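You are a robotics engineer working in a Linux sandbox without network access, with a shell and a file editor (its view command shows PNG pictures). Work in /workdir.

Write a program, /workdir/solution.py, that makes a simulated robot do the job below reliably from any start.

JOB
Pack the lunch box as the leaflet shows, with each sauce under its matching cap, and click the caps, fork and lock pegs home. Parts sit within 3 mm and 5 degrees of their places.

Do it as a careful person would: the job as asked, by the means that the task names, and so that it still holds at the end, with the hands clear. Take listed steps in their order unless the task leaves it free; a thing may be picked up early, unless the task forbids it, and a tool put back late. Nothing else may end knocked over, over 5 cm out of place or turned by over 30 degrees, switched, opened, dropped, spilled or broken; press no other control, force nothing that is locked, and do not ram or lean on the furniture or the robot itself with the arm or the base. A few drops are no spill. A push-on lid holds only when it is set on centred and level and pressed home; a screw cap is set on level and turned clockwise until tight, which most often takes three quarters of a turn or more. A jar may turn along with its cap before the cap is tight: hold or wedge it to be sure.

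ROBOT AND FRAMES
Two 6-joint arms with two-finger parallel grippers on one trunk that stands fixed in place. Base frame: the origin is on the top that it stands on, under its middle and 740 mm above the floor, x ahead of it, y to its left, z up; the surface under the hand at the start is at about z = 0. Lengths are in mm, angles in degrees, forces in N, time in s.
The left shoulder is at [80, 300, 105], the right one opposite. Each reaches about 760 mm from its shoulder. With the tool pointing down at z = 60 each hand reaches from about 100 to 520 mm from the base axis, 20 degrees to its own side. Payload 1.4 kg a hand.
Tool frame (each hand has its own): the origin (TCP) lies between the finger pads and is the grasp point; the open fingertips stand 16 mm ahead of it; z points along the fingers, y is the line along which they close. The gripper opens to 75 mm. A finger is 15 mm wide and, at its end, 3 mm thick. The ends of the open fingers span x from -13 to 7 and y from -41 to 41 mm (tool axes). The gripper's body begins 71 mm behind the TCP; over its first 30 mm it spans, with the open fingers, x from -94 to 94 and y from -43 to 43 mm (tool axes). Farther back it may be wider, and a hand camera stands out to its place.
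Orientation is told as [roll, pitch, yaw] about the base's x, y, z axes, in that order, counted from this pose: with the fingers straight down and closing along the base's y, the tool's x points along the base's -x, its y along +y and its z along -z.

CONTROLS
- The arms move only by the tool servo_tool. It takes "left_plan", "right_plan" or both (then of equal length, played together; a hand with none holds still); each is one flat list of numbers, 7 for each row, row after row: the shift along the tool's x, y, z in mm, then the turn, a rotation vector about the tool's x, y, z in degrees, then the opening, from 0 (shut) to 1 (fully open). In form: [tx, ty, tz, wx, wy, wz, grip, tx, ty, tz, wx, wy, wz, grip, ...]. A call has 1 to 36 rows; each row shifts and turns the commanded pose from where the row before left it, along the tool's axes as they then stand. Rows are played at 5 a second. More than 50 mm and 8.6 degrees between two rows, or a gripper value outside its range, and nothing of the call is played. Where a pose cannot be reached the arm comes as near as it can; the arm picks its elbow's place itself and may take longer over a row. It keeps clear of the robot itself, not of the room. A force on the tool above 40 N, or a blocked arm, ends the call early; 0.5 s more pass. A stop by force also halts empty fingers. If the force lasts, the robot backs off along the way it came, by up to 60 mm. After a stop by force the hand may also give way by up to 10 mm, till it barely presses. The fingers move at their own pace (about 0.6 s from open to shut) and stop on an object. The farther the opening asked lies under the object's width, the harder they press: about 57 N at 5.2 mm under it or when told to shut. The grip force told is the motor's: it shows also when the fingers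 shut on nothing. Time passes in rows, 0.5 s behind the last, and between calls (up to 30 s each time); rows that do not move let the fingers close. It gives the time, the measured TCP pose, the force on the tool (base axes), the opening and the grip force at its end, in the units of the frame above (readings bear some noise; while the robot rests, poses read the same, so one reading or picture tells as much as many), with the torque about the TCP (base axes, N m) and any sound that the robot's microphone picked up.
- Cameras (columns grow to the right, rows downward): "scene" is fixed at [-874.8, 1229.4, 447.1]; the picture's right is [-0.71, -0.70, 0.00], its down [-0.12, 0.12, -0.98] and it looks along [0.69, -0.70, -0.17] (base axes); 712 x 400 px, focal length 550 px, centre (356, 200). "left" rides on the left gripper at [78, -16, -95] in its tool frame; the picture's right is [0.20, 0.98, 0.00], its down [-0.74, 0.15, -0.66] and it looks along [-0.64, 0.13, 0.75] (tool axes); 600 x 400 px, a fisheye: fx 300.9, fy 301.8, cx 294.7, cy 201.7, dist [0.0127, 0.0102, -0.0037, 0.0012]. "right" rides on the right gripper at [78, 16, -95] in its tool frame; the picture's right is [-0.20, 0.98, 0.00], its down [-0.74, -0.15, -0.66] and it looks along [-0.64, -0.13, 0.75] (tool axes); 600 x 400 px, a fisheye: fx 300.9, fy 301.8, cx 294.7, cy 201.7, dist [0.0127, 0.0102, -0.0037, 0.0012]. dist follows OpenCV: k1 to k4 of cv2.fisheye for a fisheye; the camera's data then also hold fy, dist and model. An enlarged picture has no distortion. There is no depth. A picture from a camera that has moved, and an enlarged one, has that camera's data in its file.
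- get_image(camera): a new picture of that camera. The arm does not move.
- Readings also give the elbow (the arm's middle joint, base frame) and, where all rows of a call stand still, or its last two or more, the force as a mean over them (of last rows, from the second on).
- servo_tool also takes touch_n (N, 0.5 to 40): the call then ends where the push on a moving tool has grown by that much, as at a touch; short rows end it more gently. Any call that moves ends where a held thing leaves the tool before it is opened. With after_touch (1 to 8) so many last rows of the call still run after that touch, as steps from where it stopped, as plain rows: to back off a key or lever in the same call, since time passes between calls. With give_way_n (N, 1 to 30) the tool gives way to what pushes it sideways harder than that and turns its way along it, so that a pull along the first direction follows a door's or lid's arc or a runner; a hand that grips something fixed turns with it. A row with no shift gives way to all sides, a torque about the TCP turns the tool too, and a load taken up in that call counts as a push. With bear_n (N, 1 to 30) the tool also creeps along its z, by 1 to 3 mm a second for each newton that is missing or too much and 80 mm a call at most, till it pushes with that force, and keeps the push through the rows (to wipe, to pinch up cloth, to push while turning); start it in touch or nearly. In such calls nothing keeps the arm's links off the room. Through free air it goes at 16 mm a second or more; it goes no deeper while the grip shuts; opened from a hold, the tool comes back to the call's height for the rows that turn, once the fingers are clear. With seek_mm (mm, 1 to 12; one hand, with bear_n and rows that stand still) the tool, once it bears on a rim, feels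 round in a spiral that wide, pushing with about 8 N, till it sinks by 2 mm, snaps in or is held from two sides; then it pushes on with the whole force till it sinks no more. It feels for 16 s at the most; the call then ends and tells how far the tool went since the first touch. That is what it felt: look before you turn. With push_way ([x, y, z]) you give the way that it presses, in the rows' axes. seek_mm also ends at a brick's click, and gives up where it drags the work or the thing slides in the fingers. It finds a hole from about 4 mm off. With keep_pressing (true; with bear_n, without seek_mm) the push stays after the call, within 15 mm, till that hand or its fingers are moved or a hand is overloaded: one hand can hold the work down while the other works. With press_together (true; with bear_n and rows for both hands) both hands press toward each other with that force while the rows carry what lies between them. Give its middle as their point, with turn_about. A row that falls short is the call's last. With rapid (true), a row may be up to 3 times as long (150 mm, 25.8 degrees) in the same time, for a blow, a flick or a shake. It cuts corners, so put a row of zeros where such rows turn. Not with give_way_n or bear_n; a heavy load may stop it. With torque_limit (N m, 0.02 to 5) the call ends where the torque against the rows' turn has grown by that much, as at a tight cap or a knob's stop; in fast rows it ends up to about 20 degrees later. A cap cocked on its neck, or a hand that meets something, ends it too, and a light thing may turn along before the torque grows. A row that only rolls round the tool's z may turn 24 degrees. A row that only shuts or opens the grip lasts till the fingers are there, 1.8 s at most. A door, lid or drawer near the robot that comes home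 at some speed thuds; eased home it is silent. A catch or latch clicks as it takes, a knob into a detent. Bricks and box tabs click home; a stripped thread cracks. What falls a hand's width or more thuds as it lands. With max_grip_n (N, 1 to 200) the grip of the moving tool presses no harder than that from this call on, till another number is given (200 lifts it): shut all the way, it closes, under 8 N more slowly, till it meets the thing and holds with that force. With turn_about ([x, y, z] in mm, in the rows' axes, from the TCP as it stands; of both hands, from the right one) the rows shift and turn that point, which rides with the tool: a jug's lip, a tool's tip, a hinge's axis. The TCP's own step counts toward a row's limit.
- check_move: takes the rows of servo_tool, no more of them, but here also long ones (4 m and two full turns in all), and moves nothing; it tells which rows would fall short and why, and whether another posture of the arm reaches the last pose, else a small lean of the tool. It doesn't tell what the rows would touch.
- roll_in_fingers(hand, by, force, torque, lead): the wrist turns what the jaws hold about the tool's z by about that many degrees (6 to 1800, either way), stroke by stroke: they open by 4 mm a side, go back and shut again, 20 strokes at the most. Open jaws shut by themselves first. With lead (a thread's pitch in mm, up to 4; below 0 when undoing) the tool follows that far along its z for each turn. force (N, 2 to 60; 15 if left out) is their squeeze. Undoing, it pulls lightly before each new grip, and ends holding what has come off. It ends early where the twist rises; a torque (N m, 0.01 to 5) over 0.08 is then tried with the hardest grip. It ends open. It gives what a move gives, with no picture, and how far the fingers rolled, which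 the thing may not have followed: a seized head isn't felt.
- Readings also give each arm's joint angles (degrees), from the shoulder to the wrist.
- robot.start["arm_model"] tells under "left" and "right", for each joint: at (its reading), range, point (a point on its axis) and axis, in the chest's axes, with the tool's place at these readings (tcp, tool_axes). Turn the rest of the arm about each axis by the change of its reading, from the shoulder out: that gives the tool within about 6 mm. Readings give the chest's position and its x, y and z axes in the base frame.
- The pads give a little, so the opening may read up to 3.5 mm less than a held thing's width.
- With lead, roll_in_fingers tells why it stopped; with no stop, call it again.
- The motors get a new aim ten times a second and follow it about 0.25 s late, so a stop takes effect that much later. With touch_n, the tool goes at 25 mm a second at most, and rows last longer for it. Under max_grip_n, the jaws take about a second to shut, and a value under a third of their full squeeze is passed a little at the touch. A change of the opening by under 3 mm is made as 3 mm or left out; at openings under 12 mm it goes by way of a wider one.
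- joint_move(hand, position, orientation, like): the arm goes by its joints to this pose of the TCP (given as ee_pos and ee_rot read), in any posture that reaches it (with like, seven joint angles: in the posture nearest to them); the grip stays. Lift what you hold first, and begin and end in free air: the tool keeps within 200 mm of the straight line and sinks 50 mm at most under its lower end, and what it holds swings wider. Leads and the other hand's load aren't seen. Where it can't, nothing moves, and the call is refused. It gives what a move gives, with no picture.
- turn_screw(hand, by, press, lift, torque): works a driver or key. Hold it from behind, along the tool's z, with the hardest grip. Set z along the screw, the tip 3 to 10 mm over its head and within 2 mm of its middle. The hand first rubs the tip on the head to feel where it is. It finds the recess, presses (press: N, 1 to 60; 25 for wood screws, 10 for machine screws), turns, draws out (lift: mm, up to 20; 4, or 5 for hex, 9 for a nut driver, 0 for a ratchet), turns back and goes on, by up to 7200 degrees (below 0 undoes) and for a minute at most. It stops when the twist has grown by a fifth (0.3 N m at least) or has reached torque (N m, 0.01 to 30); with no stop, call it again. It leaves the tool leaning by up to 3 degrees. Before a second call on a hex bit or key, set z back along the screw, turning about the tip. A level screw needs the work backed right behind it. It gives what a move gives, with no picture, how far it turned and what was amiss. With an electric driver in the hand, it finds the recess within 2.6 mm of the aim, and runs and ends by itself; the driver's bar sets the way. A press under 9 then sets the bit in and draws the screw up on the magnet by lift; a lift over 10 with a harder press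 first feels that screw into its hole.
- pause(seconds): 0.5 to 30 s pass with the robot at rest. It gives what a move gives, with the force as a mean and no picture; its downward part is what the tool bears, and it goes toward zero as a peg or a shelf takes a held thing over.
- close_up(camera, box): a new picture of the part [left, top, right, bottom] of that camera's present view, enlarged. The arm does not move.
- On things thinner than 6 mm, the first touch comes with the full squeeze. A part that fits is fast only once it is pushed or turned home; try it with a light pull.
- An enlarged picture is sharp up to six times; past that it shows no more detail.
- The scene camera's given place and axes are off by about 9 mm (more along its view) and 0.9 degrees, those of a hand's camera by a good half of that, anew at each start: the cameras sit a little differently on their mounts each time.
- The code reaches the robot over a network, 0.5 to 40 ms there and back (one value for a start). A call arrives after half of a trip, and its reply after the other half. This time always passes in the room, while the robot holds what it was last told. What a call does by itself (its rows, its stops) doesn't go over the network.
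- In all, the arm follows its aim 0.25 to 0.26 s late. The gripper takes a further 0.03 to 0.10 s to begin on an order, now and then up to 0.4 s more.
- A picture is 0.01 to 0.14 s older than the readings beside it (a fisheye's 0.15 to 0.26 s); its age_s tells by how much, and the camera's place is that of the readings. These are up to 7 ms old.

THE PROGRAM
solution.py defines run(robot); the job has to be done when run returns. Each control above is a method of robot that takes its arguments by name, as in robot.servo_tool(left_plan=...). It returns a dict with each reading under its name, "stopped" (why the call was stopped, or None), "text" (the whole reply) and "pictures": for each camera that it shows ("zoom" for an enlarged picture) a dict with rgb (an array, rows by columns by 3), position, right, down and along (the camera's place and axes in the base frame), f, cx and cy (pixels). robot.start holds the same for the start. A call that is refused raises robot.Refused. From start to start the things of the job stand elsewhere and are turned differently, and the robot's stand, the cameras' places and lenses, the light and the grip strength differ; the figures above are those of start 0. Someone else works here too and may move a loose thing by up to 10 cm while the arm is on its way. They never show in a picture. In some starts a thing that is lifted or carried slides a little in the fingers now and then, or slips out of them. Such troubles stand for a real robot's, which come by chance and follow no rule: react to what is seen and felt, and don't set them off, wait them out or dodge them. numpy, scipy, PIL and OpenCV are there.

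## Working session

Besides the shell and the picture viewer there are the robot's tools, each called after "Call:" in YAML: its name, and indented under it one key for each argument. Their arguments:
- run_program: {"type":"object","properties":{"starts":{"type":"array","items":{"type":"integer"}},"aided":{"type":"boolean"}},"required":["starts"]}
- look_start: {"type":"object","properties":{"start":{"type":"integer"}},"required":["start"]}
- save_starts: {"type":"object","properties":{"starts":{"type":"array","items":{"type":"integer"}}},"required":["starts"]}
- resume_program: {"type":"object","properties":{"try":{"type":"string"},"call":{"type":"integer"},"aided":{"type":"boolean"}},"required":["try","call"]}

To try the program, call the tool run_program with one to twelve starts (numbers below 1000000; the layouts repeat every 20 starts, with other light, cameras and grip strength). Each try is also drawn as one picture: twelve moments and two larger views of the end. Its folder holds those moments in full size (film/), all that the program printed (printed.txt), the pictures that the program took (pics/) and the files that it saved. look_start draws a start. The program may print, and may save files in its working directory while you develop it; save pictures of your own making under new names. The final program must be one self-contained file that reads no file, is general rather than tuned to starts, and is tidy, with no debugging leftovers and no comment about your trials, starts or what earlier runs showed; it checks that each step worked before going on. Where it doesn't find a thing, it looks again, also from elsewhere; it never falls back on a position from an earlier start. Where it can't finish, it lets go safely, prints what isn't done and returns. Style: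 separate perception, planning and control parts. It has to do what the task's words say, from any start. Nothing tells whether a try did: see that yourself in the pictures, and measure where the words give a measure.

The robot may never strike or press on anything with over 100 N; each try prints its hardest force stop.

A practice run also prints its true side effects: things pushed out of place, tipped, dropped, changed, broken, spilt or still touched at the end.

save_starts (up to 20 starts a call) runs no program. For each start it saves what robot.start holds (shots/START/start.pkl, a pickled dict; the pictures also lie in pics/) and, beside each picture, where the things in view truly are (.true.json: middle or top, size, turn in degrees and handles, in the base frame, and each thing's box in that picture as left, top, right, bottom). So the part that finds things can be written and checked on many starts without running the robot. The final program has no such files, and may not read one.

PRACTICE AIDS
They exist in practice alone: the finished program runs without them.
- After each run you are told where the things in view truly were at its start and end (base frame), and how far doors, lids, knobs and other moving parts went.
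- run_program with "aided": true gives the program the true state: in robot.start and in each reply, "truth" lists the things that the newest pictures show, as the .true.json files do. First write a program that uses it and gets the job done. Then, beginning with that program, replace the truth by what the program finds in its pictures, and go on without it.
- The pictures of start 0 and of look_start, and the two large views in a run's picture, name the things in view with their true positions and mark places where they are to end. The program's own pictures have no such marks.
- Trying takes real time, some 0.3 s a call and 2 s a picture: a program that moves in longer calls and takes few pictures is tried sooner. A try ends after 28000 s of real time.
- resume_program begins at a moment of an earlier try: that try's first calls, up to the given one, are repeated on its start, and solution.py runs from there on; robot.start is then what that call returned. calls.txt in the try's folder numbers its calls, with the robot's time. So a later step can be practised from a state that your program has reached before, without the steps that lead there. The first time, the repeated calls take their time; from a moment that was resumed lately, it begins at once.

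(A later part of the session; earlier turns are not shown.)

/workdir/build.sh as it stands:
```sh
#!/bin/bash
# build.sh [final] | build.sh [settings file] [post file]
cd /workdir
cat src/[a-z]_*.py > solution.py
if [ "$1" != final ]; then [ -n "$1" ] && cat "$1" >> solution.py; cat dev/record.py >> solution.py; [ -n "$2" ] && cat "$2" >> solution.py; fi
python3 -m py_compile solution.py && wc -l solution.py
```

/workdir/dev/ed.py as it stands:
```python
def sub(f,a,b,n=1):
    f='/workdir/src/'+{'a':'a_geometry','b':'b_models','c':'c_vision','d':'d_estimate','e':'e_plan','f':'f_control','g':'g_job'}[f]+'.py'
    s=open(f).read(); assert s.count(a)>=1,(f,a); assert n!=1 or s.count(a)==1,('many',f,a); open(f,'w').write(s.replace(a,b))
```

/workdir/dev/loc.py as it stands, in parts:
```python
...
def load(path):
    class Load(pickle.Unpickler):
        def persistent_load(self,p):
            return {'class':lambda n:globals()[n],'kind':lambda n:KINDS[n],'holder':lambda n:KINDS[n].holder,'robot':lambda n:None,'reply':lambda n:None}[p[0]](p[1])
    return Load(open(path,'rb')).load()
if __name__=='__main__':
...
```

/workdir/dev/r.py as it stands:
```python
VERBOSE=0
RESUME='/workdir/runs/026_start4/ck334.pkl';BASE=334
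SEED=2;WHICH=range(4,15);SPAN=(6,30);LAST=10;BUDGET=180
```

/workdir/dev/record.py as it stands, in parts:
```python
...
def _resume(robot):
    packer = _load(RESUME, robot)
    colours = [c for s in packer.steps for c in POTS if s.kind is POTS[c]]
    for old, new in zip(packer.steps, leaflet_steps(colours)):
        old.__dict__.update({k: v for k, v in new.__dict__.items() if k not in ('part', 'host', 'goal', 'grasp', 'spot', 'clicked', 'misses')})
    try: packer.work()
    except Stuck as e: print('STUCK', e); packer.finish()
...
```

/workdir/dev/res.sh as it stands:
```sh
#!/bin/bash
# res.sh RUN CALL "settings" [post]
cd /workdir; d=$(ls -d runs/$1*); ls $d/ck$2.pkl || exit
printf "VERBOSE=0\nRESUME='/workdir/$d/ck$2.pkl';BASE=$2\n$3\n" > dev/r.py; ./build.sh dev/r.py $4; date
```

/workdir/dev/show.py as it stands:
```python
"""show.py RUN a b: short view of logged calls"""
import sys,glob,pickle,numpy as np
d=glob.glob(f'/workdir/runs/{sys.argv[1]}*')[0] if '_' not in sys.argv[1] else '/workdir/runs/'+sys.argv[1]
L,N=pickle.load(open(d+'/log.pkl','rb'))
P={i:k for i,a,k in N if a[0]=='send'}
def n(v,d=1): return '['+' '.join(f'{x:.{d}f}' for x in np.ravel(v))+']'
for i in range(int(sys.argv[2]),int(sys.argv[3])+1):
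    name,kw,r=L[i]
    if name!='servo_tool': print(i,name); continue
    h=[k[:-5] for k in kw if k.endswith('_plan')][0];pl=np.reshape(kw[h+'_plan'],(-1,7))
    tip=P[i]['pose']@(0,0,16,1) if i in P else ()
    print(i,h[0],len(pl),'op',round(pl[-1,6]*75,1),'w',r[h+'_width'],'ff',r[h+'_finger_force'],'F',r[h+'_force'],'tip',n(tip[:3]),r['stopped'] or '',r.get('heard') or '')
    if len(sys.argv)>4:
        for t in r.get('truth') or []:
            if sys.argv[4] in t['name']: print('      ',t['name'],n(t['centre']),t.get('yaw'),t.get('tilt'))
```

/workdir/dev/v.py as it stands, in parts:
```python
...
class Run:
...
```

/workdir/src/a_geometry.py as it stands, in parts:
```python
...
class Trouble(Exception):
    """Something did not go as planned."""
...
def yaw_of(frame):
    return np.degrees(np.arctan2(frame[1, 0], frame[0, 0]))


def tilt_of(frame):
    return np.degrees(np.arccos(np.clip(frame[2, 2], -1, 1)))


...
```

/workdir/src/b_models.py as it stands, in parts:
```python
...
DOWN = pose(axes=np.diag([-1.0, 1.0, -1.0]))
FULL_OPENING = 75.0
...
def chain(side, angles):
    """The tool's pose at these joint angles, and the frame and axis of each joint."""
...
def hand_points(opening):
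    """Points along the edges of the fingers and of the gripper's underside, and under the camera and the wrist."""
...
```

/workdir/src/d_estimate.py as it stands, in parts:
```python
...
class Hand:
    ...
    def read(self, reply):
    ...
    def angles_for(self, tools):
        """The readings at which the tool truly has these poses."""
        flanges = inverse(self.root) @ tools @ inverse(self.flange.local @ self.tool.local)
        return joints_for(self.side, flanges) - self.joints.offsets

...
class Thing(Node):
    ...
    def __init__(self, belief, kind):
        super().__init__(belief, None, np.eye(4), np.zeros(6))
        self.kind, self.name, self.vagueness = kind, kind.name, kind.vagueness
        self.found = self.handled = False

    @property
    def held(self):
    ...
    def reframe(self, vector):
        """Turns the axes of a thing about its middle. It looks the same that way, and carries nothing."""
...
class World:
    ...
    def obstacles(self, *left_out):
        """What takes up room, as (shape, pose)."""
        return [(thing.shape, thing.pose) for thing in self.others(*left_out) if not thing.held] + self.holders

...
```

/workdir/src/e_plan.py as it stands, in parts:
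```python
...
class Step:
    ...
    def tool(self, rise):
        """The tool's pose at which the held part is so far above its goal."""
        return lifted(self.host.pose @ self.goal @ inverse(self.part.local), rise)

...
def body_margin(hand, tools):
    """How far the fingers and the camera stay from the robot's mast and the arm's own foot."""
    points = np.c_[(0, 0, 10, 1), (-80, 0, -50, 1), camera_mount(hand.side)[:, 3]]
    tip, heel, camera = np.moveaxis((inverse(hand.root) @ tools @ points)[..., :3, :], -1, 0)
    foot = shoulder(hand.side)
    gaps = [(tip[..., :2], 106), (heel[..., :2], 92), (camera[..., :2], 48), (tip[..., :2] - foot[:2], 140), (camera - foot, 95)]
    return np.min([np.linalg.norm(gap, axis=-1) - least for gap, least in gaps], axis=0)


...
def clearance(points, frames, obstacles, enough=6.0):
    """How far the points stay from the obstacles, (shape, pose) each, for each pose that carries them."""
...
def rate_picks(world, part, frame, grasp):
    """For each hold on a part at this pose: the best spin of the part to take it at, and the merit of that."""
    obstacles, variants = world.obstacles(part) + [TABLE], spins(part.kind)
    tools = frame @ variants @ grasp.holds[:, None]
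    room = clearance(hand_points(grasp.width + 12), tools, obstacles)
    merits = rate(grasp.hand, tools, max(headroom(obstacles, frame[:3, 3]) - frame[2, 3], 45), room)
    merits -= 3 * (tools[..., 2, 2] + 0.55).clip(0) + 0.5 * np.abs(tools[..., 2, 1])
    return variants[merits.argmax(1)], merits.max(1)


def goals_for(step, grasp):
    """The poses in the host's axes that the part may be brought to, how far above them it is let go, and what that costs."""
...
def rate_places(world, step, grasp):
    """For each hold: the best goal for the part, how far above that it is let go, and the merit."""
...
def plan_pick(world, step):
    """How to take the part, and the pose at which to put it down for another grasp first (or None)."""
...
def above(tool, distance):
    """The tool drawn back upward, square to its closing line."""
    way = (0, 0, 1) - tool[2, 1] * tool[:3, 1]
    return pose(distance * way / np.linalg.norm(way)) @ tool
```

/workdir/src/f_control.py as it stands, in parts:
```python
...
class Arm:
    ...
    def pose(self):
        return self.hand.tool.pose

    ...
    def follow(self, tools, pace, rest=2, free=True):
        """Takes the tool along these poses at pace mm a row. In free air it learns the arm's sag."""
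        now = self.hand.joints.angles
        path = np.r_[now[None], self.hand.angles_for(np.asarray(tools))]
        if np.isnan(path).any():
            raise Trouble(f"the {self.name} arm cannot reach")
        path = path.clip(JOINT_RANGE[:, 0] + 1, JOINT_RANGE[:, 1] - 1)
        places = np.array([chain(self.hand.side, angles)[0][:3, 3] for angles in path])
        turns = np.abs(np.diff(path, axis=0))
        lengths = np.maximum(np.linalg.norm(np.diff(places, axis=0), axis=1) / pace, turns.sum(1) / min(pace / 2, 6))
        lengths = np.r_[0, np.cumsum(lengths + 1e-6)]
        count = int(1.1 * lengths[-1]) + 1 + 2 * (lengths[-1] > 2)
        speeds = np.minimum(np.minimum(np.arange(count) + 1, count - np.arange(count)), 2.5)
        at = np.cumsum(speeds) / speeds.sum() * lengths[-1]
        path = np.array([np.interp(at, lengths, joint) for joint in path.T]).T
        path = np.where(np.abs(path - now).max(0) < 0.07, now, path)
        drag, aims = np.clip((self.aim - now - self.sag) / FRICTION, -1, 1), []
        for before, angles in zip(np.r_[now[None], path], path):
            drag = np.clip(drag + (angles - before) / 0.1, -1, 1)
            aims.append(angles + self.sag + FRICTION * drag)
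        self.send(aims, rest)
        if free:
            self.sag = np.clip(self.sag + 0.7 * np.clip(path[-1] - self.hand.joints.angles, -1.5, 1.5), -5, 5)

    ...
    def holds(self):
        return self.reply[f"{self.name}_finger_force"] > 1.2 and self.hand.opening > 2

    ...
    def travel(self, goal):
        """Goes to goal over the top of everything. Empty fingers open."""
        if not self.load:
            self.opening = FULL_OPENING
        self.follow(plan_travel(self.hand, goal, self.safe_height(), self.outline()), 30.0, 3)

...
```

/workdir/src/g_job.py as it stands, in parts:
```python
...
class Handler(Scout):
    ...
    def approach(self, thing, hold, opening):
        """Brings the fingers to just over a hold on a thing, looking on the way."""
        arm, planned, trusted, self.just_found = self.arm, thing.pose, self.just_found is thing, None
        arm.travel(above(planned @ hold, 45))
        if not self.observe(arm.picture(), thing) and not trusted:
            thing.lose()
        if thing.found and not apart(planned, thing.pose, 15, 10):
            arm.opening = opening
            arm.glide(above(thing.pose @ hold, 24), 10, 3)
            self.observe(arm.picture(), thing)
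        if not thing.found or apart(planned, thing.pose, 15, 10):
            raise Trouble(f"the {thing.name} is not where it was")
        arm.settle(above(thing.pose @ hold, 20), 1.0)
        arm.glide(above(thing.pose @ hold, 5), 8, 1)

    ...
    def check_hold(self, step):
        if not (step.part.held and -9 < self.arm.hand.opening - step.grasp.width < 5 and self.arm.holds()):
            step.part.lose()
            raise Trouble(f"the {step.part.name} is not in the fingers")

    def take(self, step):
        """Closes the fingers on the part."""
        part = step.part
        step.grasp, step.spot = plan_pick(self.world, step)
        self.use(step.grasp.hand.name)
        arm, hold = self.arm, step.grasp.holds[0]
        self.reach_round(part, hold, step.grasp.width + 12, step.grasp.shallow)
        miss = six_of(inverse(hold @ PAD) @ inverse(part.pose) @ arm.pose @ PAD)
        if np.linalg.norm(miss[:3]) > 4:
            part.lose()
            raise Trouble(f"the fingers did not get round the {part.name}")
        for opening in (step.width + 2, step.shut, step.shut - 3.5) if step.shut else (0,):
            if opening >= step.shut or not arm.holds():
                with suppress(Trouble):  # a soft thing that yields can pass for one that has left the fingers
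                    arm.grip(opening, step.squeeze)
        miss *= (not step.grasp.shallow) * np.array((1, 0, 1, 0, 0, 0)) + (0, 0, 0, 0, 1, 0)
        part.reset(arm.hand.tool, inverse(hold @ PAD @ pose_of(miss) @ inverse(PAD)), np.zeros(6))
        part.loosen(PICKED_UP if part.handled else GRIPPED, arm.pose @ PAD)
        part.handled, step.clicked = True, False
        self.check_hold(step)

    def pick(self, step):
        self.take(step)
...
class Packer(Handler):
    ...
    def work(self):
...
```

```bash
cd /workdir && cat > dev/c2.py <<'E'
from v import *
from loc import load
R=Run('031')
for i in (25,26,27,28,29,30,31):
    n,k,r=R.L[i];h=[x[:-5] for x in k if x.endswith('_plan')][0]
    print(i,h,len(k[h+'_plan'])//7,[l for l in r['text'].split('\n') if 'reach' in l or 'clear' in l],r[h+'_ee_pos'],r[h+'_ee_rot'],r[h+'_joint angles'])
print(R.L[27][2]['right_ee_pos'],R.L[27][2]['right_elbow'],R.L[27][2]['left_elbow'])
import os;print(sorted(f for f in os.listdir(R.dir) if f.startswith('ck'))[:3])
P=load(R.dir+'/ck'+str(334+28)+'.pkl') if os.path.exists(R.dir+'/ck362.pkl') else load(R.dir+'/ck363.pkl');st=P.steps[7];w=P.world
g,spot=plan_pick(w,st);t=st.part.pose@g.holds[0]
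print(g.hand.name,t.round(2),g.hand.angles_for(t),rate_picks(w,st.part,st.part.pose,g)[1],spot.round(1))
E
OMP_NUM_THREADS=1 python3 dev/c2.py
```

```text
25 right 23 [] [246.2, -311.9, 154.9] [2.8, 1.3, -1.9] [-5.3, -7.4, 0.0, 105.0, 83.8, 87.2, -3.4]
26 left 36 [] [430.5, -105.8, 106.6] [-5.2, -36.3, -39.5] [46.8, 40.0, 0.0, 59.6, 43.8, 89.1, 5.9]
27 left 21 ['left hand out of reach, approached as far as the arm can: row 16 (row 16: the arm would meet the other arm; short by 10.0 mm and 1.0 degrees)'] [346.9, -289.6, 100.5] [-8.1, -49.8, -52.8] [63.6, 62.5, 0.0, 27.4, 39.9, 90.2, 7.0]
28 left 2 [] [346.8, -289.6, 100.5] [-8.1, -49.8, -52.8] [63.7, 62.5, 0.0, 27.4, 39.9, 90.2, 7.0]
29 left 9 ['left hand out of reach, approached as far as the arm can: row 1 (row 1: the arm would meet the other arm; short by 10.0 mm and 1.0 degrees)'] [346.4, -289.8, 100.0] [-8.1, -49.7, -52.8] [63.7, 62.5, 0.0, 27.4, 39.8, 90.2, 7.0]
30 left 2 [] [346.4, -289.8, 100.0] [-8.1, -49.7, -52.8] [63.7, 62.5, 0.0, 27.4, 39.8, 90.2, 7.0]
31 left 9 ['left hand out of reach, approached as far as the arm can: row 1 (row 1: the arm would meet the other arm; short by 6.0 mm and 1.0 degrees)'] [345.8, -290.2, 99.7] [-8.1, -49.7, -52.8] [63.7, 62.5, 0.0, 27.5, 39.8, 90.2, 7.0]
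[229.1, -319.8, 158.4] [46.0, -298.1, 366.9] [172.9, 71.9, 227.1]
['ck334.pkl', 'ck352.pkl', 'ck362.pkl']
left [[  -0.26    0.92    0.29  311.51]
 [   0.59    0.39   -0.71 -304.66]
 [  -0.77   -0.02   -0.64   31.17]
 [   0.      0.      0.      1.  ]] [67.26 60.56 45.75 22.46 89.08  7.01] [0.76] [[  1.    0.    0.3 329.4]
 [  0.3   0.   -1.  399.7]
 [ -0.    1.    0.   24.4]
 [  0.    0.    0.    1. ]]
```

```bash
cd /workdir && python3 - <<'E'
import sys; sys.path.insert(0,'dev')
from ed import sub
sub('e','''    """How far the fingers and the camera stay from the robot's mast and the arm's own foot."""''','''    """How far the fingers and the camera stay from the robot's mast, the arm's own foot and the other arm's side."""''')
sub('e','''    return np.min([np.linalg.norm(gap, axis=-1) - least for gap, least in gaps], axis=0)
''','''    across = [hand.side * point[..., 1] + 205 for point in (tip, heel, camera)]
    return np.min([np.linalg.norm(gap, axis=-1) - least for gap, least in gaps] + across, axis=0)
''')
sub('e','''    merits -= 3 * (tools[..., 2, 2] + 0.55).clip(0) + 0.5 * np.abs(tools[..., 2, 1])
''','''    merits -= 3 * (tools[..., 2, 2] + 0.55).clip(0) + 0.5 * np.abs(tools[..., 2, 1])
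    for hand, failed in part.failures:
        alike = (np.linalg.norm((tools - failed)[..., :3, 3], axis=-1) < 25) & (np.einsum("...ij,ij", tools[..., :3, :3], failed[:3, :3]) > 2.8)
        merits -= 0.3 * (alike & (hand is grasp.hand))
''')
sub('d','''        self.found = self.handled = False
''','''        self.found = self.handled = False
        self.failures = []  # the hand and the tool's pose of each attempt that did not get hold of it
''')
sub('g','''        arm, hold = self.arm, step.grasp.holds[0]
''','''        arm, hold = self.arm, step.grasp.holds[0]
        part.failures.append((arm.hand, part.pose @ hold))
''')
sub('g','''        part.handled, step.clicked = True, False
        self.check_hold(step)
''','''        part.handled, step.clicked = True, False
        self.check_hold(step)
        part.failures.pop()
''')
s=open('dev/record.py').read()
s=s.replace("    try: packer.work()","    for t in packer.world.things: t.__dict__.setdefault('failures', [])\n    try: packer.work()")
open('dev/record.py','w').write(s)
s=open('dev/loc.py').read()
s=s.replace("    return Load(open(path,'rb')).load()","    P=Load(open(path,'rb')).load()\n    for t in P.world.things: t.__dict__.setdefault('failures', [])\n    return P")
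open('dev/loc.py','w').write(s)
E
cat > dev/c2.py <<'E'
from v import *
from loc import load
R=Run('031')
def ln(tool): return f"{tool[:3,3].round()} yaw {yaw_of(tool @ DOWN):.0f} lean {np.degrees(np.arcsin(-tool[2, 0])):.0f}"
P=load(R.dir+'/ck362.pkl');st=P.steps[7];w=P.world
for k in range(5):
    t0=time.time();g,spot=plan_pick(w,st);t=st.part.pose@g.holds[0]
    print(g.hand.name,ln(t),rate_picks(w,st.part,st.part.pose,g)[1],f'{time.time()-t0:.1f}s',end=' ')
    if spot is None: print('place',rate_places(w,st,g)[2]);break
    print('->',ln(spot@g.holds[0]),round(tilt_of(spot)),rate_picks(w,st.part,spot,g)[1]);st.part.parent=None;st.part.local=spot
    st.part.reframe((0, 0, np.degrees(np.arctan2(spot[2, 1], spot[2, 0]))))
E
OMP_NUM_THREADS=1 python3 dev/c2.py
```

```text
right [ 307. -315.   31.] yaw 23 lean 49 [0.92] 4.4s -> [137. 130.  28.] yaw -180 lean -40 90 [1.38]
left [141. 130.  30.] yaw 0 lean 20 [1.44] 4.6s -> [354.  86.  30.] yaw -60 lean 20 90 [1.44]
right [360.  74.  28.] yaw -60 lean -40 [1.38] 4.7s -> [ 275. -395.   19.] yaw 45 lean 50 0 [0.79]
right [ 280. -390.   22.] yaw -120 lean -0 [1.09] 0.0s place [1.44]
```

```bash
cd /workdir && dev/res.sh 031 352 "SEED=2;WHICH=range(8,15);SPAN=(6,30);LAST=8;BUDGET=200" dev/x_slip.py
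```

```text
runs/031_start4/ck352.pkl
2371 solution.py
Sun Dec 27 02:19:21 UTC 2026
```

Call:
resume_program:
  try: "runs/031_start4"
  call: 352
  aided: true

```text
start 4: the program ran to its end; ended at 1026 s after 191 calls; force stops 0; side effects: none; picture: runs/032_start4/film.png
truly, at the start (base frame, mm): lunch box middle [254.0, 19.0, 33.0], turned 108.0 degrees; ice pack middle [427.0, 372.0, 12.0], turned -89.0 degrees; rolled lettuce wrap middle [357.0, 371.0, 20.0], turned -89.0 degrees; long divider middle [297.0, 358.0, 30.0], turned -89.0 degrees; short divider middle [298.0, 223.0, 30.0], turned -89.0 degrees; ketchup pot middle [242.0, 353.0, 26.0], turned -89.0 degrees; mustard pot middle [243.0, 283.0, 26.0], turned -89.0 degrees; mayo pot middle [241.0, 423.0, 26.0], turned -89.0 degrees; mini shaker middle [241.0, 213.0, 29.0], turned -89.0 degrees; lunch box lid middle [345.0, -245.0, 20.0], turned -78.0 degrees; red pot cap middle [316.0, -400.0, 10.0], turned -78.0 degrees; yellow pot cap middle [449.0, -371.0, 10.0], turned -78.0 degrees; white pot cap middle [383.0, -385.0, 10.0], turned -78.0 degrees; lunch fork middle [222.0, -263.0, 17.0], turned -78.0 degrees; lock peg middle [428.0, 225.0, 19.0], turned -89.0 degrees; lock peg middle [363.0, 224.0, 19.0], turned -89.0 degrees
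truly, at the end (base frame, mm): lunch box middle [215.0, -26.0, 33.0], turned 135.0 degrees; ice pack middle [186.0, -55.0, 12.0], turned 135.0 degrees; rolled lettuce wrap middle [184.0, -54.0, 36.0], turned -45.0 degrees; long divider middle [211.0, -29.0, 30.0], turned 135.0 degrees; short divider middle [203.0, 37.0, 30.0], turned -136.0 degrees; ketchup pot middle [288.0, -48.0, 26.0], turned 166.0 degrees; mustard pot middle [256.0, -16.0, 26.0], turned 104.0 degrees; mayo pot middle [225.0, 17.0, 26.0], turned 165.0 degrees; mini shaker middle [242.0, 213.0, 29.0], turned -89.0 degrees; lunch box lid middle [346.0, -245.0, 20.0], turned -77.0 degrees; red pot cap middle [288.0, -48.0, 46.0], turned -84.0 degrees; yellow pot cap middle [256.0, -16.0, 47.0], turned 127.0 degrees; white pot cap middle [385.0, -385.0, 10.0], turned -77.0 degrees; lunch fork middle [223.0, -263.0, 17.0], turned -77.0 degrees; lock peg middle [428.0, 225.0, 19.0], turned -89.0 degrees; lock peg middle [363.0, 224.0, 19.0], turned -89.0 degrees
found red cap@6 [314 -312 22] 179 true [320 -318 21] 180
found red cap@36 [145 138 20] 89 true [151 133 21] 90
found red cap@61 [358 31 20] 89 true [364 26 21] 90
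found red cap@96 [283 -389 10] 1 true [289 -395 10] 0
OK red cap 513s
@153 Trying again: DROP yellow cap at [391 -234 97]
found yellow cap@162 [393 -239 21] 1 true [399 -244 21] 0
OK yellow cap 110s
STUCK end of test
```

```bash
cd /workdir && dev/res.sh 026 460 "SEED=3;WHICH=range(8,15);SPAN=(6,30);LAST=15;BUDGET=170" dev/x_slip.py
```

```text
runs/026_start4/ck460.pkl
2371 solution.py
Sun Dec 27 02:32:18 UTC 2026
```

Call:
resume_program:
  try: "runs/026_start4"
  call: 460
  aided: true

```text
start 4: the program ran to its end; ended at 1480 s after 376 calls; force stops 1, the hardest at 40 N; side effects: none; picture: runs/033_start4/film.png
truly, at the start (base frame, mm): lunch box middle [254.0, 19.0, 33.0], turned 108.0 degrees; ice pack middle [427.0, 372.0, 12.0], turned -89.0 degrees; rolled lettuce wrap middle [357.0, 371.0, 20.0], turned -89.0 degrees; long divider middle [297.0, 358.0, 30.0], turned -89.0 degrees; short divider middle [298.0, 223.0, 30.0], turned -89.0 degrees; ketchup pot middle [242.0, 353.0, 26.0], turned -89.0 degrees; mustard pot middle [243.0, 283.0, 26.0], turned -89.0 degrees; mayo pot middle [241.0, 423.0, 26.0], turned -89.0 degrees; mini shaker middle [241.0, 213.0, 29.0], turned -89.0 degrees; lunch box lid middle [345.0, -245.0, 20.0], turned -78.0 degrees; red pot cap middle [316.0, -400.0, 10.0], turned -78.0 degrees; yellow pot cap middle [449.0, -371.0, 10.0], turned -78.0 degrees; white pot cap middle [383.0, -385.0, 10.0], turned -78.0 degrees; lunch fork middle [222.0, -263.0, 17.0], turned -78.0 degrees; lock peg middle [428.0, 225.0, 19.0], turned -89.0 degrees; lock peg middle [363.0, 224.0, 19.0], turned -89.0 degrees
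truly, at the end (base frame, mm): lunch box middle [215.0, -33.0, 33.0], turned 136.0 degrees; lunch box lid middle [215.0, -33.0, 76.0], turned 136.0 degrees; lunch fork middle [239.0, 3.0, 81.0], turned 137.0 degrees; lock peg middle [154.0, -97.0, 71.0], turned 152.0 degrees; lock peg middle [276.0, 31.0, 71.0], turned 60.0 degrees; second lunch tray middle [333.0, -286.0, 7.0], turned -78.0 degrees; first lunch tray middle [335.0, 319.0, 9.0], turned -89.0 degrees; lunch box leaflet middle [622.0, 113.0, 133.0], turned -90.0 degrees
@13 Trying again: DROP shaker at [214 116 132]
found shaker@22 [188 130 8] 89 true [194 124 11] 90
@29 Trying again: stopped in row 8 (left hand): the force on the tool passed its limit at 40 N (the readings are from after the stop); the commanded pose is now the measured one
found shaker@66 [308 76 24] 1 true [315 71 25] 0
OK shaker 339s
@118 Trying again: DROP lid at [318 -219 111]
found lid@127 [317 -225 24] 3 true [323 -230 25] 3
OK lid 158s
@164 Trying again: the fork is not where it was
found fork@170 [276 -344 9] 0 true [284 -350 10] 0
@184 Trying again: DROP fork at [306 -203 127]
found fork@193 [298 -211 9] 1 true [306 -216 10] 0
OK fork 198s
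@248 Trying again: DROP lock peg at [402 148 141]
found lock peg@257 [403 160 15] 4 true [410 155 15] 0
@283 Trying again: the lock peg does not go in
OK lock peg 224s
@327 Trying again: DROP lock peg at [355 229 65]
found lock peg@336 [356 228 18] 0 true [363 224 19] 0
OK lock peg 157s
```

```bash
cd /workdir; grep -v "locate\|see@" runs/033_start4/trace.txt | cut -c1-150 | head -30; python3 dev/show.py 033 23 32; python3 dev/sc.py 033; python3 dev/v.py 033 26 28 c=2 2>&1 | tail -1; python3 -c "
import pickle
L,N=pickle.load(open('runs/033_start4/log.pkl','rb'))
for i in range(23,32):
    r=L[i][2]
    if 'left_joint angles' in r: print(i,r['left_ee_pos'],r['left_ee_rot'],r['left_joint angles'],r['left_elbow'],r['left_force'])
"
```

```text
[10@0] shaker@10 left 0.88/129 yaw 30 lean 18 roll -0 w 19.8 F 11.1
TROUBLE@13 DROP shaker at [214 116 132]
found shaker@22 [188 130 8] 89 true [194 124 11] 90
TROUBLE@29 stopped in row 8 (left hand): the force on the tool passed its limit at 40 N (the readings are from after the stop); the commanded pose is 
[10@32] shaker@45 left 0.85/94 yaw -16 lean 50 roll -3 w 20.1 F 9.3 -> [306 78 0] tilt 0 yaw 75 lean -40 roll 0
found shaker@66 [308 76 24] 1 true [315 71 25] 0
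shaker@77 left 0.95/146 yaw -89 lean 17 roll -0 w 19.8 F 15.2
  down@94 [0.2 0.2 0.1 0.0 -0.3 -0.3] F [-1.3, 0.6, 3.8] 
  set@99 shaker True 0.90/57 [0.3 0.4 0.4] 
OK shaker 339s
  set@100 wrap True 0.93/181 [0.5 -0.2 0.3] 
  set@101 long divider True 0.88/220 [0.3 0.3 0.1] 
  set@102 short divider True 0.82/92 [0.6 1.1 0.6] 
  set@103 red cap True 1.00/72 [0.1 -0.5 0.7] CLICK
  set@104 yellow cap True 0.96/78 [0.6 -0.0 1.6] CLICK
  set@105 white cap True 1.00/79 [1.1 0.5 1.8] CLICK
  set@106 shaker True 0.93/59 [0.3 0.5 0.4] 
[11@106] lid@115 right 0.91/658 yaw 102 lean 0 roll 0 w 14.6 F 54.7
TROUBLE@118 DROP lid at [318 -219 111]
found lid@127 [317 -225 24] 3 true [323 -230 25] 3
lid@138 right 0.95/690 yaw 85 lean 3 roll 1 w 14.6 F 55.7
  down@156 [-0.4 -0.8 0.3 0.2 -0.1 0.2] F [-0.2, -0.4, 2.5] 
  set@161 lid True 0.99/467 [0.9 0.5 0.1] 
OK lid 158s
[12@161] TROUBLE@164 the fork is not where it was
[12@167] found fork@170 [276 -344 9] 0 true [284 -350 10] 0
fork@181 right 0.99/274 yaw 12 lean -0 roll 0 w 11.2 F 26.7
TROUBLE@184 DROP fork at [306 -203 127]
found fork@193 [298 -211 9] 1 true [306 -216 10] 0
fork@202 right 1.00/270 yaw -9 lean 0 roll -0 w 11.2 F 26.3
23 l 21 op 75.0 w 74.4 ff 0.1 F [1.2, 1.2, 8.3] tip [186.5 129.7 55.8]  
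24 get_image
25 l 9 op 33.0 w 38.4 ff 0.2 F [-0.7, 2.4, 22.8] tip [179.0 117.7 47.3]  
26 get_image
27 l 11 op 33.0 w 32.2 ff 0.1 F [0.4, 3.6, 28.3] tip [176.6 120.4 41.3]  
28 l 9 op 33.0 w 32.2 ff 0.1 F [-0.2, 3.2, 32.6] tip [174.7 122.6 38.5]  
29 l 8 op 33.0 w 32.2 ff 0.1 F [-0.2, -0.3, 0.2] tip [] stopped in row 8 (left hand): the force on the tool passed its limit at 40 N (the readings are from after the stop); the commanded pose is now the measured one 
30 l 2 op 33.0 w 32.2 ff 0.1 F [1.3, 1.2, 3.2] tip [172.0 122.2 41.7]  
31 l 9 op 33.0 w 32.2 ff 0.0 F [-1.0, 2.0, -0.1] tip [179.5 129.2 48.4]  
32 l 6 op 75.0 w 74.7 ff 0.0 F [0.1, 1.8, 18.5] tip [180.3 133.5 47.4]  
033_start4 ice(-1,-1,0|0,0) wrap(2,-1,0|0,0) long(1,0,0|0,0) short(0,0,0|0,0) ketchup(1,-1,0|0,0) mustard(0,1,0|0,0) mayo(1,0,0|0,0) shaker(0,-1,0|0,0) lid(0,0,0|0,0) redC(0,0,0|0,0) yellowC(0,1,0|0,0) whiteC(1,-1,0|0,0) fork(0,-1,0|1,0) peg+(-1,0,0|0,2) peg-(1,0,0|0,2)
IndexError: list index out of range
23 [189.4, 119.8, 74.6] [-1.1, 0.7, -14.1] [47.2, -2.0, 0.0, 118.2, 63.8, 88.7, 33.1] [67.1, 291.9, 368.9] [1.2, 1.2, 8.3]
25 [183.3, 109.5, 66.6] [-6.5, 2.1, -14.3] [46.3, -2.3, 0.0, 120.9, 59.7, 83.4, 32.3] [67.1, 293.1, 369.0] [-0.7, 2.4, 22.8]
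27 [179.8, 111.2, 60.1] [-5.3, 2.9, -14.2] [47.0, -1.5, 0.0, 121.8, 59.3, 84.0, 33.0] [69.1, 289.9, 369.0] [0.4, 3.6, 28.3]
28 [178.0, 113.2, 57.2] [-4.6, 3.3, -14.4] [47.3, -1.3, 0.0, 122.3, 59.2, 84.3, 33.0] [69.9, 290.1, 369.1] [-0.2, 3.2, 32.6]
29 [171.5, 114.0, 61.6] [-5.2, 5.2, -14.2] [47.2, -1.3, 0.0, 121.8, 61.1, 82.8, 33.1] [69.0, 290.1, 368.9] [-0.2, -0.3, 0.2]
30 [175.4, 112.8, 60.4] [-4.9, 4.0, -14.2] [47.3, -1.4, 0.0, 121.8, 60.2, 83.7, 33.2] [69.0, 290.1, 368.9] [1.3, 1.2, 3.2]
31 [182.4, 118.9, 66.7] [-0.6, 2.8, -14.1] [47.9, -0.5, 0.0, 119.1, 63.4, 87.9, 33.8] [71.8, 287.0, 369.2] [-1.0, 2.0, -0.1]
```

```bash
cd /workdir && cat > dev/c3.py <<'E'
import pickle,glob,numpy as np
for d in sorted(glob.glob('/workdir/runs/02[2-9]*')+glob.glob('/workdir/runs/03*')):
    try: L,N=pickle.load(open(d+'/log.pkl','rb'))
    except Exception: continue
    out=[];last={}
    for i,a,k in N:
        if a[0]!='send': continue
        h=a[1]
        if h in last and not np.allclose(last[h][1],k['sag']):
            j=last[h][0];out.append((round(float(np.linalg.norm(L[j][2][h+'_force'])),1),j))
        last[h]=(i,k['sag'])
    if out: print(d.split('/')[-1],len(out),np.percentile([o[0] for o in out],[50,95]).round(1),sorted(out)[::-1][:5])
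E
python3 dev/c3.py
```

```text
022_start1 322 [1.3 2.5] [(3.3, 42), (2.8, 330), (2.8, 322), (2.8, 184), (2.8, 95)]
023_start2 309 [1.  2.1] [(3.3, 618), (3.2, 615), (3.0, 410), (2.9, 619), (2.9, 510)]
023_start3 43 [1.3 2.1] [(2.2, 20), (2.1, 94), (2.1, 88), (2.1, 79), (2.0, 29)]
023_start4 96 [1.2 2.2] [(2.6, 87), (2.5, 127), (2.4, 170), (2.4, 98), (2.3, 160)]
023_start5 312 [1.1 2.1] [(3.0, 595), (2.6, 568), (2.6, 486), (2.5, 280), (2.5, 74)]
024_start2 165 [1. 2.] [(2.4, 206), (2.2, 94), (2.1, 246), (2.1, 242), (2.1, 170)]
025_start2 16 [0.7 1.7] [(2.1, 10), (1.6, 21), (1.4, 19), (1.4, 11), (1.2, 5)]
026_start4 317 [1.  2.1] [(3.2, 89), (2.8, 131), (2.7, 235), (2.5, 453), (2.5, 449)]
027_start4 59 [1.  1.8] [(2.1, 104), (1.9, 95), (1.8, 72), (1.8, 64), (1.8, 58)]
028_start4 504 [1.1 2.5] [(8.8, 168), (8.8, 20), (8.2, 19), (7.6, 167), (6.9, 18)]
029_start4 100 [1. 2.] [(2.6, 106), (2.3, 73), (2.1, 186), (2.1, 136), (2.0, 170)]
030_start4 125 [1.1 2. ] [(2.5, 103), (2.4, 111), (2.2, 155), (2.1, 35), (2.1, 16)]
031_start4 13 [0.9 1.7] [(1.9, 6), (1.6, 21), (1.6, 7), (1.3, 10), (1.2, 9)]
032_start4 91 [1.1 2. ] [(2.6, 109), (2.5, 103), (2.3, 159), (2.3, 84), (2.2, 82)]
033_start4 179 [1.  2.5] [(32.8, 28), (28.5, 27), (22.9, 25), (18.6, 32), (8.5, 23)]
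```

```bash
cd /workdir && python3 - <<'E'
import sys; sys.path.insert(0,'dev')
from ed import sub
open('src/e_plan.py','a').write('''

def stand_off(world, tool):
    """The tool drawn back so far that the open fingers have room to narrow on their way down."""
    distances = np.arange(30, 101, 10)
    room = clearance(hand_points(FULL_OPENING), np.array([above(tool, distance) for distance in distances]), world.obstacles())
    return above(tool, distances[np.minimum(room, 3).argmax()] + 15)
''')
sub('g','arm.travel(above(planned @ hold, 45))','arm.travel(stand_off(self.world, planned @ hold))')
sub('f','''        if free:
            self.sag =''','''        short = np.linalg.norm(places[-1] - chain(self.hand.side, self.hand.joints.angles)[0][:3, 3])
        if free and short > 6 and np.linalg.norm(self.reply[f"{self.name}_force"]) > 12:
            raise Trouble(f"the {self.name} hand met something")
        if free:
            self.sag =''')
E
echo VERBOSE=0 > dev/r.py; ./build.sh dev/r.py; rm -rf src_v3; cp -r src src_v3; df -h /workdir | tail -1
```

```text
2348 solution.py
/dev/vda        252G  2.9G   79G   4% /
```

Call:
run_program:
  starts: [6,7,8]
  aided: true

```text
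start 6: the program ran to its end; ended at 1378 s after 835 calls; force stops 0; side effects: none; picture: runs/034_start6/film.png
truly, at the start (base frame, mm): lunch box middle [307.0, 95.0, 33.0], turned 177.0 degrees; ice pack middle [417.0, 437.0, 12.0], turned -90.0 degrees; rolled lettuce wrap middle [347.0, 437.0, 20.0], turned -90.0 degrees; long divider middle [287.0, 425.0, 31.0], turned -90.0 degrees; short divider middle [287.0, 290.0, 30.0], turned -90.0 degrees; ketchup pot middle [232.0, 420.0, 26.0], turned -90.0 degrees; mustard pot middle [232.0, 350.0, 26.0], turned -90.0 degrees; mayo pot middle [232.0, 490.0, 27.0], turned -90.0 degrees; mini shaker middle [230.0, 280.0, 29.0], turned -90.0 degrees; lunch box lid middle [364.0, -171.0, 20.0], turned -91.0 degrees; red pot cap middle [300.0, -315.0, 10.0], turned -91.0 degrees; yellow pot cap middle [436.0, -318.0, 10.0], turned -91.0 degrees; white pot cap middle [368.0, -316.0, 10.0], turned -91.0 degrees; lunch fork middle [240.0, -159.0, 17.0], turned -91.0 degrees; lock peg middle [417.0, 290.0, 19.0], turned -90.0 degrees; lock peg middle [352.0, 290.0, 19.0], turned -90.0 degrees
truly, at the end (base frame, mm): lunch box middle [230.0, 59.0, 33.0], turned -150.0 degrees; lunch box lid middle [231.0, 59.0, 76.0], turned -150.0 degrees; lunch fork middle [203.0, 91.0, 81.0], turned -150.0 degrees; lock peg middle [186.0, 135.0, 71.0], turned -76.0 degrees; lock peg middle [275.0, -17.0, 71.0], turned -150.0 degrees; first lunch tray middle [325.0, 385.0, 10.0], turned -90.0 degrees; second lunch tray middle [343.0, -208.0, 7.0], turned -91.0 degrees; green napkin middle [271.0, 658.0, 17.0], its own corners [[352.0, 719.0, 1.0], [296.0, 618.0, 1.0], [278.0, 511.0, 0.0], [160.0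, 739.0, 1.0]], 40% lying open; lunch box leaflet middle [619.0, 97.0, 133.0], turned -89.0 degrees
missing [] box [306.6 95.0] 176@40
@242 Trying again: stopped in row 22 (left hand): the held thing left the tool; the commanded pose is now the measured one
found mustard pot@251 [265 279 26] 1 true [263 278 26] 0
found mayo pot@434 [151 -76 21] 1 true [150 -78 22] 0
The lunch box is packed.

start 7: the program ran to its end; ended at 1393 s after 750 calls; force stops 0; side effects: lunch mayo is still touched; picture: runs/034_start7/film.png
truly, at the start (base frame, mm): lunch box middle [369.0, 86.0, 33.0], turned -170.0 degrees; ice pack middle [426.0, 421.0, 12.0], turned -90.0 degrees; rolled lettuce wrap middle [356.0, 421.0, 20.0], turned -90.0 degrees; long divider middle [296.0, 408.0, 30.0], turned -90.0 degrees; short divider middle [297.0, 273.0, 30.0], turned -90.0 degrees; ketchup pot middle [241.0, 403.0, 26.0], turned -90.0 degrees; mustard pot middle [241.0, 333.0, 26.0], turned -90.0 degrees; mayo pot middle [240.0, 473.0, 26.0], turned -90.0 degrees; mini shaker middle [240.0, 263.0, 29.0], turned -90.0 degrees; lunch box lid middle [314.0, -184.0, 20.0], turned -73.0 degrees; red pot cap middle [298.0, -341.0, 10.0], turned -73.0 degrees; yellow pot cap middle [428.0, -301.0, 10.0], turned -73.0 degrees; white pot cap middle [363.0, -321.0, 10.0], turned -73.0 degrees; lock peg middle [427.0, 274.0, 19.0], turned -90.0 degrees; lock peg middle [362.0, 274.0, 19.0], turned -90.0 degrees; first lunch tray middle [334.0, 368.0, 9.0], turned -90.0 degrees
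truly, at the end (base frame, mm): lunch box middle [211.0, 26.0, 33.0], turned -179.0 degrees; rolled lettuce wrap middle [212.0, -18.0, 36.0], turned -179.0 degrees; long divider middle [211.0, 20.0, 30.0], turned -179.0 degrees; short divider middle [158.0, 59.0, 30.0], turned -89.0 degrees; ketchup pot middle [279.0, 64.0, 26.0], turned 47.0 degrees; mustard pot middle [232.0, 62.0, 26.0], turned 92.0 degrees; mayo pot middle [284.0, 312.0, 126.0], turned 81.0 degrees; mini shaker middle [240.0, 263.0, 29.0], turned -90.0 degrees; lunch box lid middle [314.0, -184.0, 20.0], turned -73.0 degrees; red pot cap middle [298.0, -341.0, 10.0], turned -73.0 degrees; yellow pot cap middle [428.0, -301.0, 10.0], turned -73.0 degrees; white pot cap middle [363.0, -321.0, 10.0], turned -73.0 degrees; lunch fork middle [193.0, -212.0, 17.0], turned -73.0 degrees; lock peg middle [427.0, 274.0, 19.0], turned -90.0 degrees; lock peg middle [362.0, 274.0, 19.0], turned -90.0 degrees; first lunch tray middle [334.0, 368.0, 9.0], turned -90.0 degrees
missing [] box [365.2 93.8] -170@40
@107 Trying again: the fingers did not get round the ice pack
found ice pack@116 [210 -15 12] 1 true [212 -22 12] 0
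@148 Trying again: the right hand met something
@164 Trying again: the left hand met something
@172 Trying again: the ice pack is not where it was
@192 Trying again: the fingers did not get round the ice pack
found ice pack@202 [217 -31 13] 0 true [221 -39 12] 0
@233 Trying again: the right hand met something
@241 Trying again: the ice pack is not where it was
@259 Trying again: the fingers did not get round the ice pack
found ice pack@269 [210 -34 12] 0 true [214 -41 12] 0
@298 Trying again: the fingers did not get round the ice pack
found ice pack@307 [209 -8 12] 0 true [212 -15 12] 0
@490 Trying again: the short divider does not go in
@502 Trying again: the short divider does not go in
@515 Trying again: the short divider does not go in
@528 Trying again: the short divider does not go in
@633 Trying again: the mayo pot is not where it was
@642 Trying again: the left arm fell short
found mayo pot@652 [235 481 21] 179 true [241 473 27] 0
found mayo pot@680 [374 96 18] 89 true [379 88 18] 90
@692 Trying again: the left arm fell short
@696 Trying again: the left arm fell short
@700 Trying again: the left arm fell short
@704 Trying again: the left arm fell short
@708 Trying again: the left arm fell short
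@712 Trying again: the left arm fell short
@716 Trying again: the left arm fell short
@720 Trying again: the left arm fell short
@724 Trying again: the left arm fell short
@728 Trying again: the left arm fell short
@732 Trying again: the left arm fell short
@736 Trying again: the left arm fell short
@740 Trying again: the left arm fell short
@744 Trying again: the left arm fell short
Stopped: the mayo pot could not be put in its place. Not done: mayo pot, red cap, yellow cap, white cap, shaker, lid, fork, lock peg, lock peg.

start 8: the program ran to its end; ended at 1022 s after 647 calls; force stops 0; side effects: none; picture: runs/034_start8/film.png
truly, at the start (base frame, mm): lunch box middle [329.0, 18.0, 33.0], turned -82.0 degrees; ice pack middle [428.0, 371.0, 12.0], turned -89.0 degrees; rolled lettuce wrap middle [358.0, 370.0, 20.0], turned -89.0 degrees; long divider middle [298.0, 357.0, 30.0], turned -89.0 degrees; short divider middle [300.0, 223.0, 30.0], turned -89.0 degrees; ketchup pot middle [243.0, 352.0, 26.0], turned -89.0 degrees; mustard pot middle [244.0, 282.0, 26.0], turned -89.0 degrees; mayo pot middle [242.0, 422.0, 26.0], turned -89.0 degrees; mini shaker middle [243.0, 212.0, 29.0], turned -89.0 degrees; lunch box lid middle [367.0, -229.0, 20.0], turned -94.0 degrees; red pot cap middle [297.0, -370.0, 10.0], turned -94.0 degrees; yellow pot cap middle [432.0, -379.0, 10.0], turned -94.0 degrees; white pot cap middle [364.0, -374.0, 10.0], turned -94.0 degrees; lunch fork middle [244.0, -212.0, 17.0], turned -94.0 degrees; lock peg middle [430.0, 224.0, 19.0], turned -89.0 degrees; lock peg middle [365.0, 223.0, 19.0], turned -89.0 degrees
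truly, at the end (base frame, mm): lunch box middle [217.0, 4.0, 33.0], turned 165.0 degrees; lunch box lid middle [217.0, 4.0, 76.0], turned 165.0 degrees; lunch fork middle [221.0, 47.0, 81.0], turned 165.0 degrees; lock peg middle [241.0, 89.0, 72.0], turned -90.0 degrees; lock peg middle [194.0, -81.0, 71.0], turned -89.0 degrees; first lunch tray middle [336.0, 318.0, 9.0], turned -89.0 degrees; second lunch tray middle [345.0, -266.0, 7.0], turned -94.0 degrees; green napkin middle [271.0, 607.0, 17.0], its own corners [[352.0, 669.0, 1.0], [296.0, 568.0, 1.0], [278.0, 461.0, 0.0], [160.0, 689.0, 1.0]], 40% lying open; lunch box leaflet middle [610.0, 70.0, 133.0], turned -91.0 degrees
missing [] box [322.1 13.1] -82@38
@153 Trying again: the long divider does not go in
@171 Trying again: the long divider does not go in
@186 Trying again: the long divider does not go in
@545 Trying again: the fork does not go in
The lunch box is packed.
```

```bash
cd /workdir; python3 dev/sc.py 034; grep -v "locate" runs/034_start7/trace.txt | cut -c1-140 | sed -n 1,52p
```

```text
034_start6 ice(0,0,0|0,0) wrap(-1,1,0|0,0) long(-1,0,0|0,0) short(0,0,0|0,0) ketchup(-1,-1,0|0,0) mustard(0,0,0|0,0) mayo(0,1,0|0,0) shaker(0,0,0|0,0) lid(-1,0,0|0,0) redC(-1,-1,0|0,0) yellowC(0,1,0|0,0) whiteC(0,1,0|0,0) fork(0,1,0|0,0) peg+(-1,0,0|0,0) peg-(0,0,0|0,2)
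034_start7 ice(-1,-1,0|0,0) wrap(0,2,0|0,0) long(0,1,0|0,0) short(-1,1,0|0,0) ketchup(-1,-1,0|0,0) mustard(0,0,0|0,0) !!mayo(-10,-249,100|0,41) !!shaker(-108,-200,0|0,0) !!lid(-99,212,-56|106,0) !!redC(-13,404,-36|0,0) !!yellowC(-143,367,-36|0,0) !!whiteC(-78,386,-36|0,0) !!fork(14,280,-64|106,0)
034_start8 ice(0,-1,0|0,0) wrap(1,1,0|0,0) long(0,0,0|0,0) short(0,-2,0|-1,0) ketchup(0,0,0|0,0) mustard(0,-1,0|0,0) mayo(0,0,0|0,0) shaker(1,0,0|0,0) lid(0,0,0|0,0) redC(0,0,0|0,0) yellowC(0,-1,1|0,0) whiteC(0,0,0|0,0) fork(0,-1,0|0,0) peg+(0,0,0|0,2) peg-(-1,0,1|0,4)
missing [] box [365.2 93.8] -170@40
[0@40] drag left -> [210.1 40.3] -180
ice pack@71 left 0.96/280 yaw -89 lean -0 roll 0 w 29.6 F 25.6
  see@75 0.94/148 0.98/445 0.98/445 chg [0.6 -0.1 -0.4 0.7 0.4 -0.1] off [-0.9 -2.5 74.9 -0.7 -0.1 -0.5]
  see@87 0.84/124 0.98/197 0.98/197 chg [0.0 0.2 -0.4 0.4 0.2 0.2] off [-0.2 0.6 10.0 0.1 0.0 -0.2]
  down@89 [-0.2 0.8 0.1 0.2 0.1 0.0] F [-0.2, 0.5, 0.7] 
  set@94 ice pack True 0.67/218 [2.4 8.4 4.6] 
[0@94] TROUBLE@107 the fingers did not get round the ice pack
found ice pack@116 [210 -15 12] 1 true [212 -22 12] 0
drag left -> [211.3 39.8] -179
TROUBLE@148 the right hand met something
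[0@151] TROUBLE@164 the left hand met something
[0@167] TROUBLE@172 the ice pack is not where it was
[0@175] TROUBLE@192 the fingers did not get round the ice pack
found ice pack@202 [217 -31 13] 0 true [221 -39 12] 0
drag left -> [212.3 39.2] -180
TROUBLE@233 the right hand met something
[0@236] TROUBLE@241 the ice pack is not where it was
[0@244] TROUBLE@259 the fingers did not get round the ice pack
found ice pack@269 [210 -34 12] 0 true [214 -41 12] 0
drag left -> [208.9 44.9] 179
TROUBLE@298 the fingers did not get round the ice pack
found ice pack@307 [209 -8 12] 0 true [212 -15 12] 0
[1@307] wrap@319 left 0.80/349 yaw 91 lean -6 roll 0 w 30.6 F 3.9
  see@322 0.72/206 0.99/451 0.99/451 chg [-0.1 0.2 0.0 0.3 -0.0 -0.1] off [-1.2 2.6 60.2 -0.2 0.7 -0.2]
  see@332 0.74/212 0.97/253 0.97/253 chg [-0.2 0.1 0.1 0.3 0.0 0.1] off [1.1 -0.6 2.3 -0.3 -0.3 -0.1]
  see@335 0.72/205 0.98/266 0.98/266 chg [-0.2 0.1 0.1 0.3 -0.1 0.1] off [0.4 0.4 5.3 -0.2 -0.2 -0.1]
  down@336 [-0.3 1.7 0.7 0.3 0.1 -0.1] F [0.7, -0.1, 1.9] 
  set@341 wrap True 0.82/372 [1.3 0.8 0.7] 
[2@341] long divider@351 left 0.94/353 yaw 91 lean 12 roll 0 w 11.3 F 24.4
  see@354 0.94/205 0.96/477 0.96/477 chg [0.6 -0.0 0.2 -0.2 -0.3 0.0] off [2.8 -2.8 77.0 -0.0 0.0 -0.1]
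  see@360 0.92/196 0.98/473 0.98/473 chg [0.0 0.0 0.2 0.1 0.2 0.0] off [0.2 0.1 65.6 -0.0 -0.1 -0.1]
  down@368 [-0.4 -0.2 0.7 -0.1 0.1 0.1] F [0.0, 0.0, 3.2] 
  set@373 long divider True 0.96/333 [0.3 0.4 0.5] 
[3@373] short divider@383 left 0.88/195 yaw -89 lean 6 roll 1 w 11.3 F 24.8
  see@386 0.94/95 0.86/508 0.86/508 chg [-0.4 0.5 -0.2 0.6 -0.4 -0.3] off [1.7 -0.3 75.7 0.6 0.4 -0.4]
  see@391 0.96/90 0.88/508 0.88/508 chg [-0.1 -0.1 0.0 -0.1 0.2 -0.1] off [-0.4 -0.4 66.7 0.0 -0.2 0.1]
  down@399 [0.1 0.0 1.5 -0.0 -0.0 -0.3] F [0.1, -0.7, 4.3] 
  set@404 short divider True 0.92/72 [5.6 -4.7 2.0] 
[3@404] short divider@412 left 0.93/69 yaw -89 lean 8 roll 2 w 11.5 F 23.1
  see@415 0.95/110 0.87/507 0.87/507 chg [-6.3 -0.8 7.3 -0.8 1.3 0.6] off [1.6 -6.9 83.4 -1.4 -0.8 0.5]
  see@423 0.97/103 0.83/478 0.83/478 chg [-0.1 0.1 0.1 0.0 0.1 -0.0] off [-0.2 -0.2 66.2 0.1 0.0 -0.0]
  down@431 [-0.0 -0.8 1.4 -0.2 -0.0 -0.0] F [-0.4, -0.3, 4.3] 
  set@436 short divider True 0.92/86 [4.7 -4.5 2.1] 
[3@436] short divider@448 left 0.77/57 yaw -89 lean 8 roll 1 w 11.4 F 23.6
  see@451 0.91/110 0.86/505 0.86/505 chg [-6.7 -0.3 5.0 -0.3 1.1 0.1] off [2.4 -6.1 82.6 -1.2 -0.3 0.1]
  see@458 0.94/104 0.86/494 0.86/494 chg [-0.1 -0.0 0.2 -0.0 -0.1 -0.0] off [-0.0 -0.5 64.7 -0.1 -0.1 0.1]
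  down@466 [0.0 -0.2 1.1 -0.2 -0.0 -0.1] F [-0.3, 0.3, 5.0] 
  set@471 short divider True 0.99/74 [6.6 -5.6 2.5] 
[3@471] short divider@479 left 0.90/68 yaw -89 lean 8 roll -1 w 11.4 F 23.2
  see@482 0.91/96 0.86/505 0.86/505 chg [-1.2 1.1 3.8 1.1 -1.7 -0.1] off [-2.5 -0.4 80.2 2.3 1.1 -0.0]
  see@487 0.91/97 0.85/489 0.85/489 chg [-1.0 -0.1 0.2 -0.2 1.0 -0.0] off [-0.0 -0.3 66.6 0.2 0.1 0.0]
```

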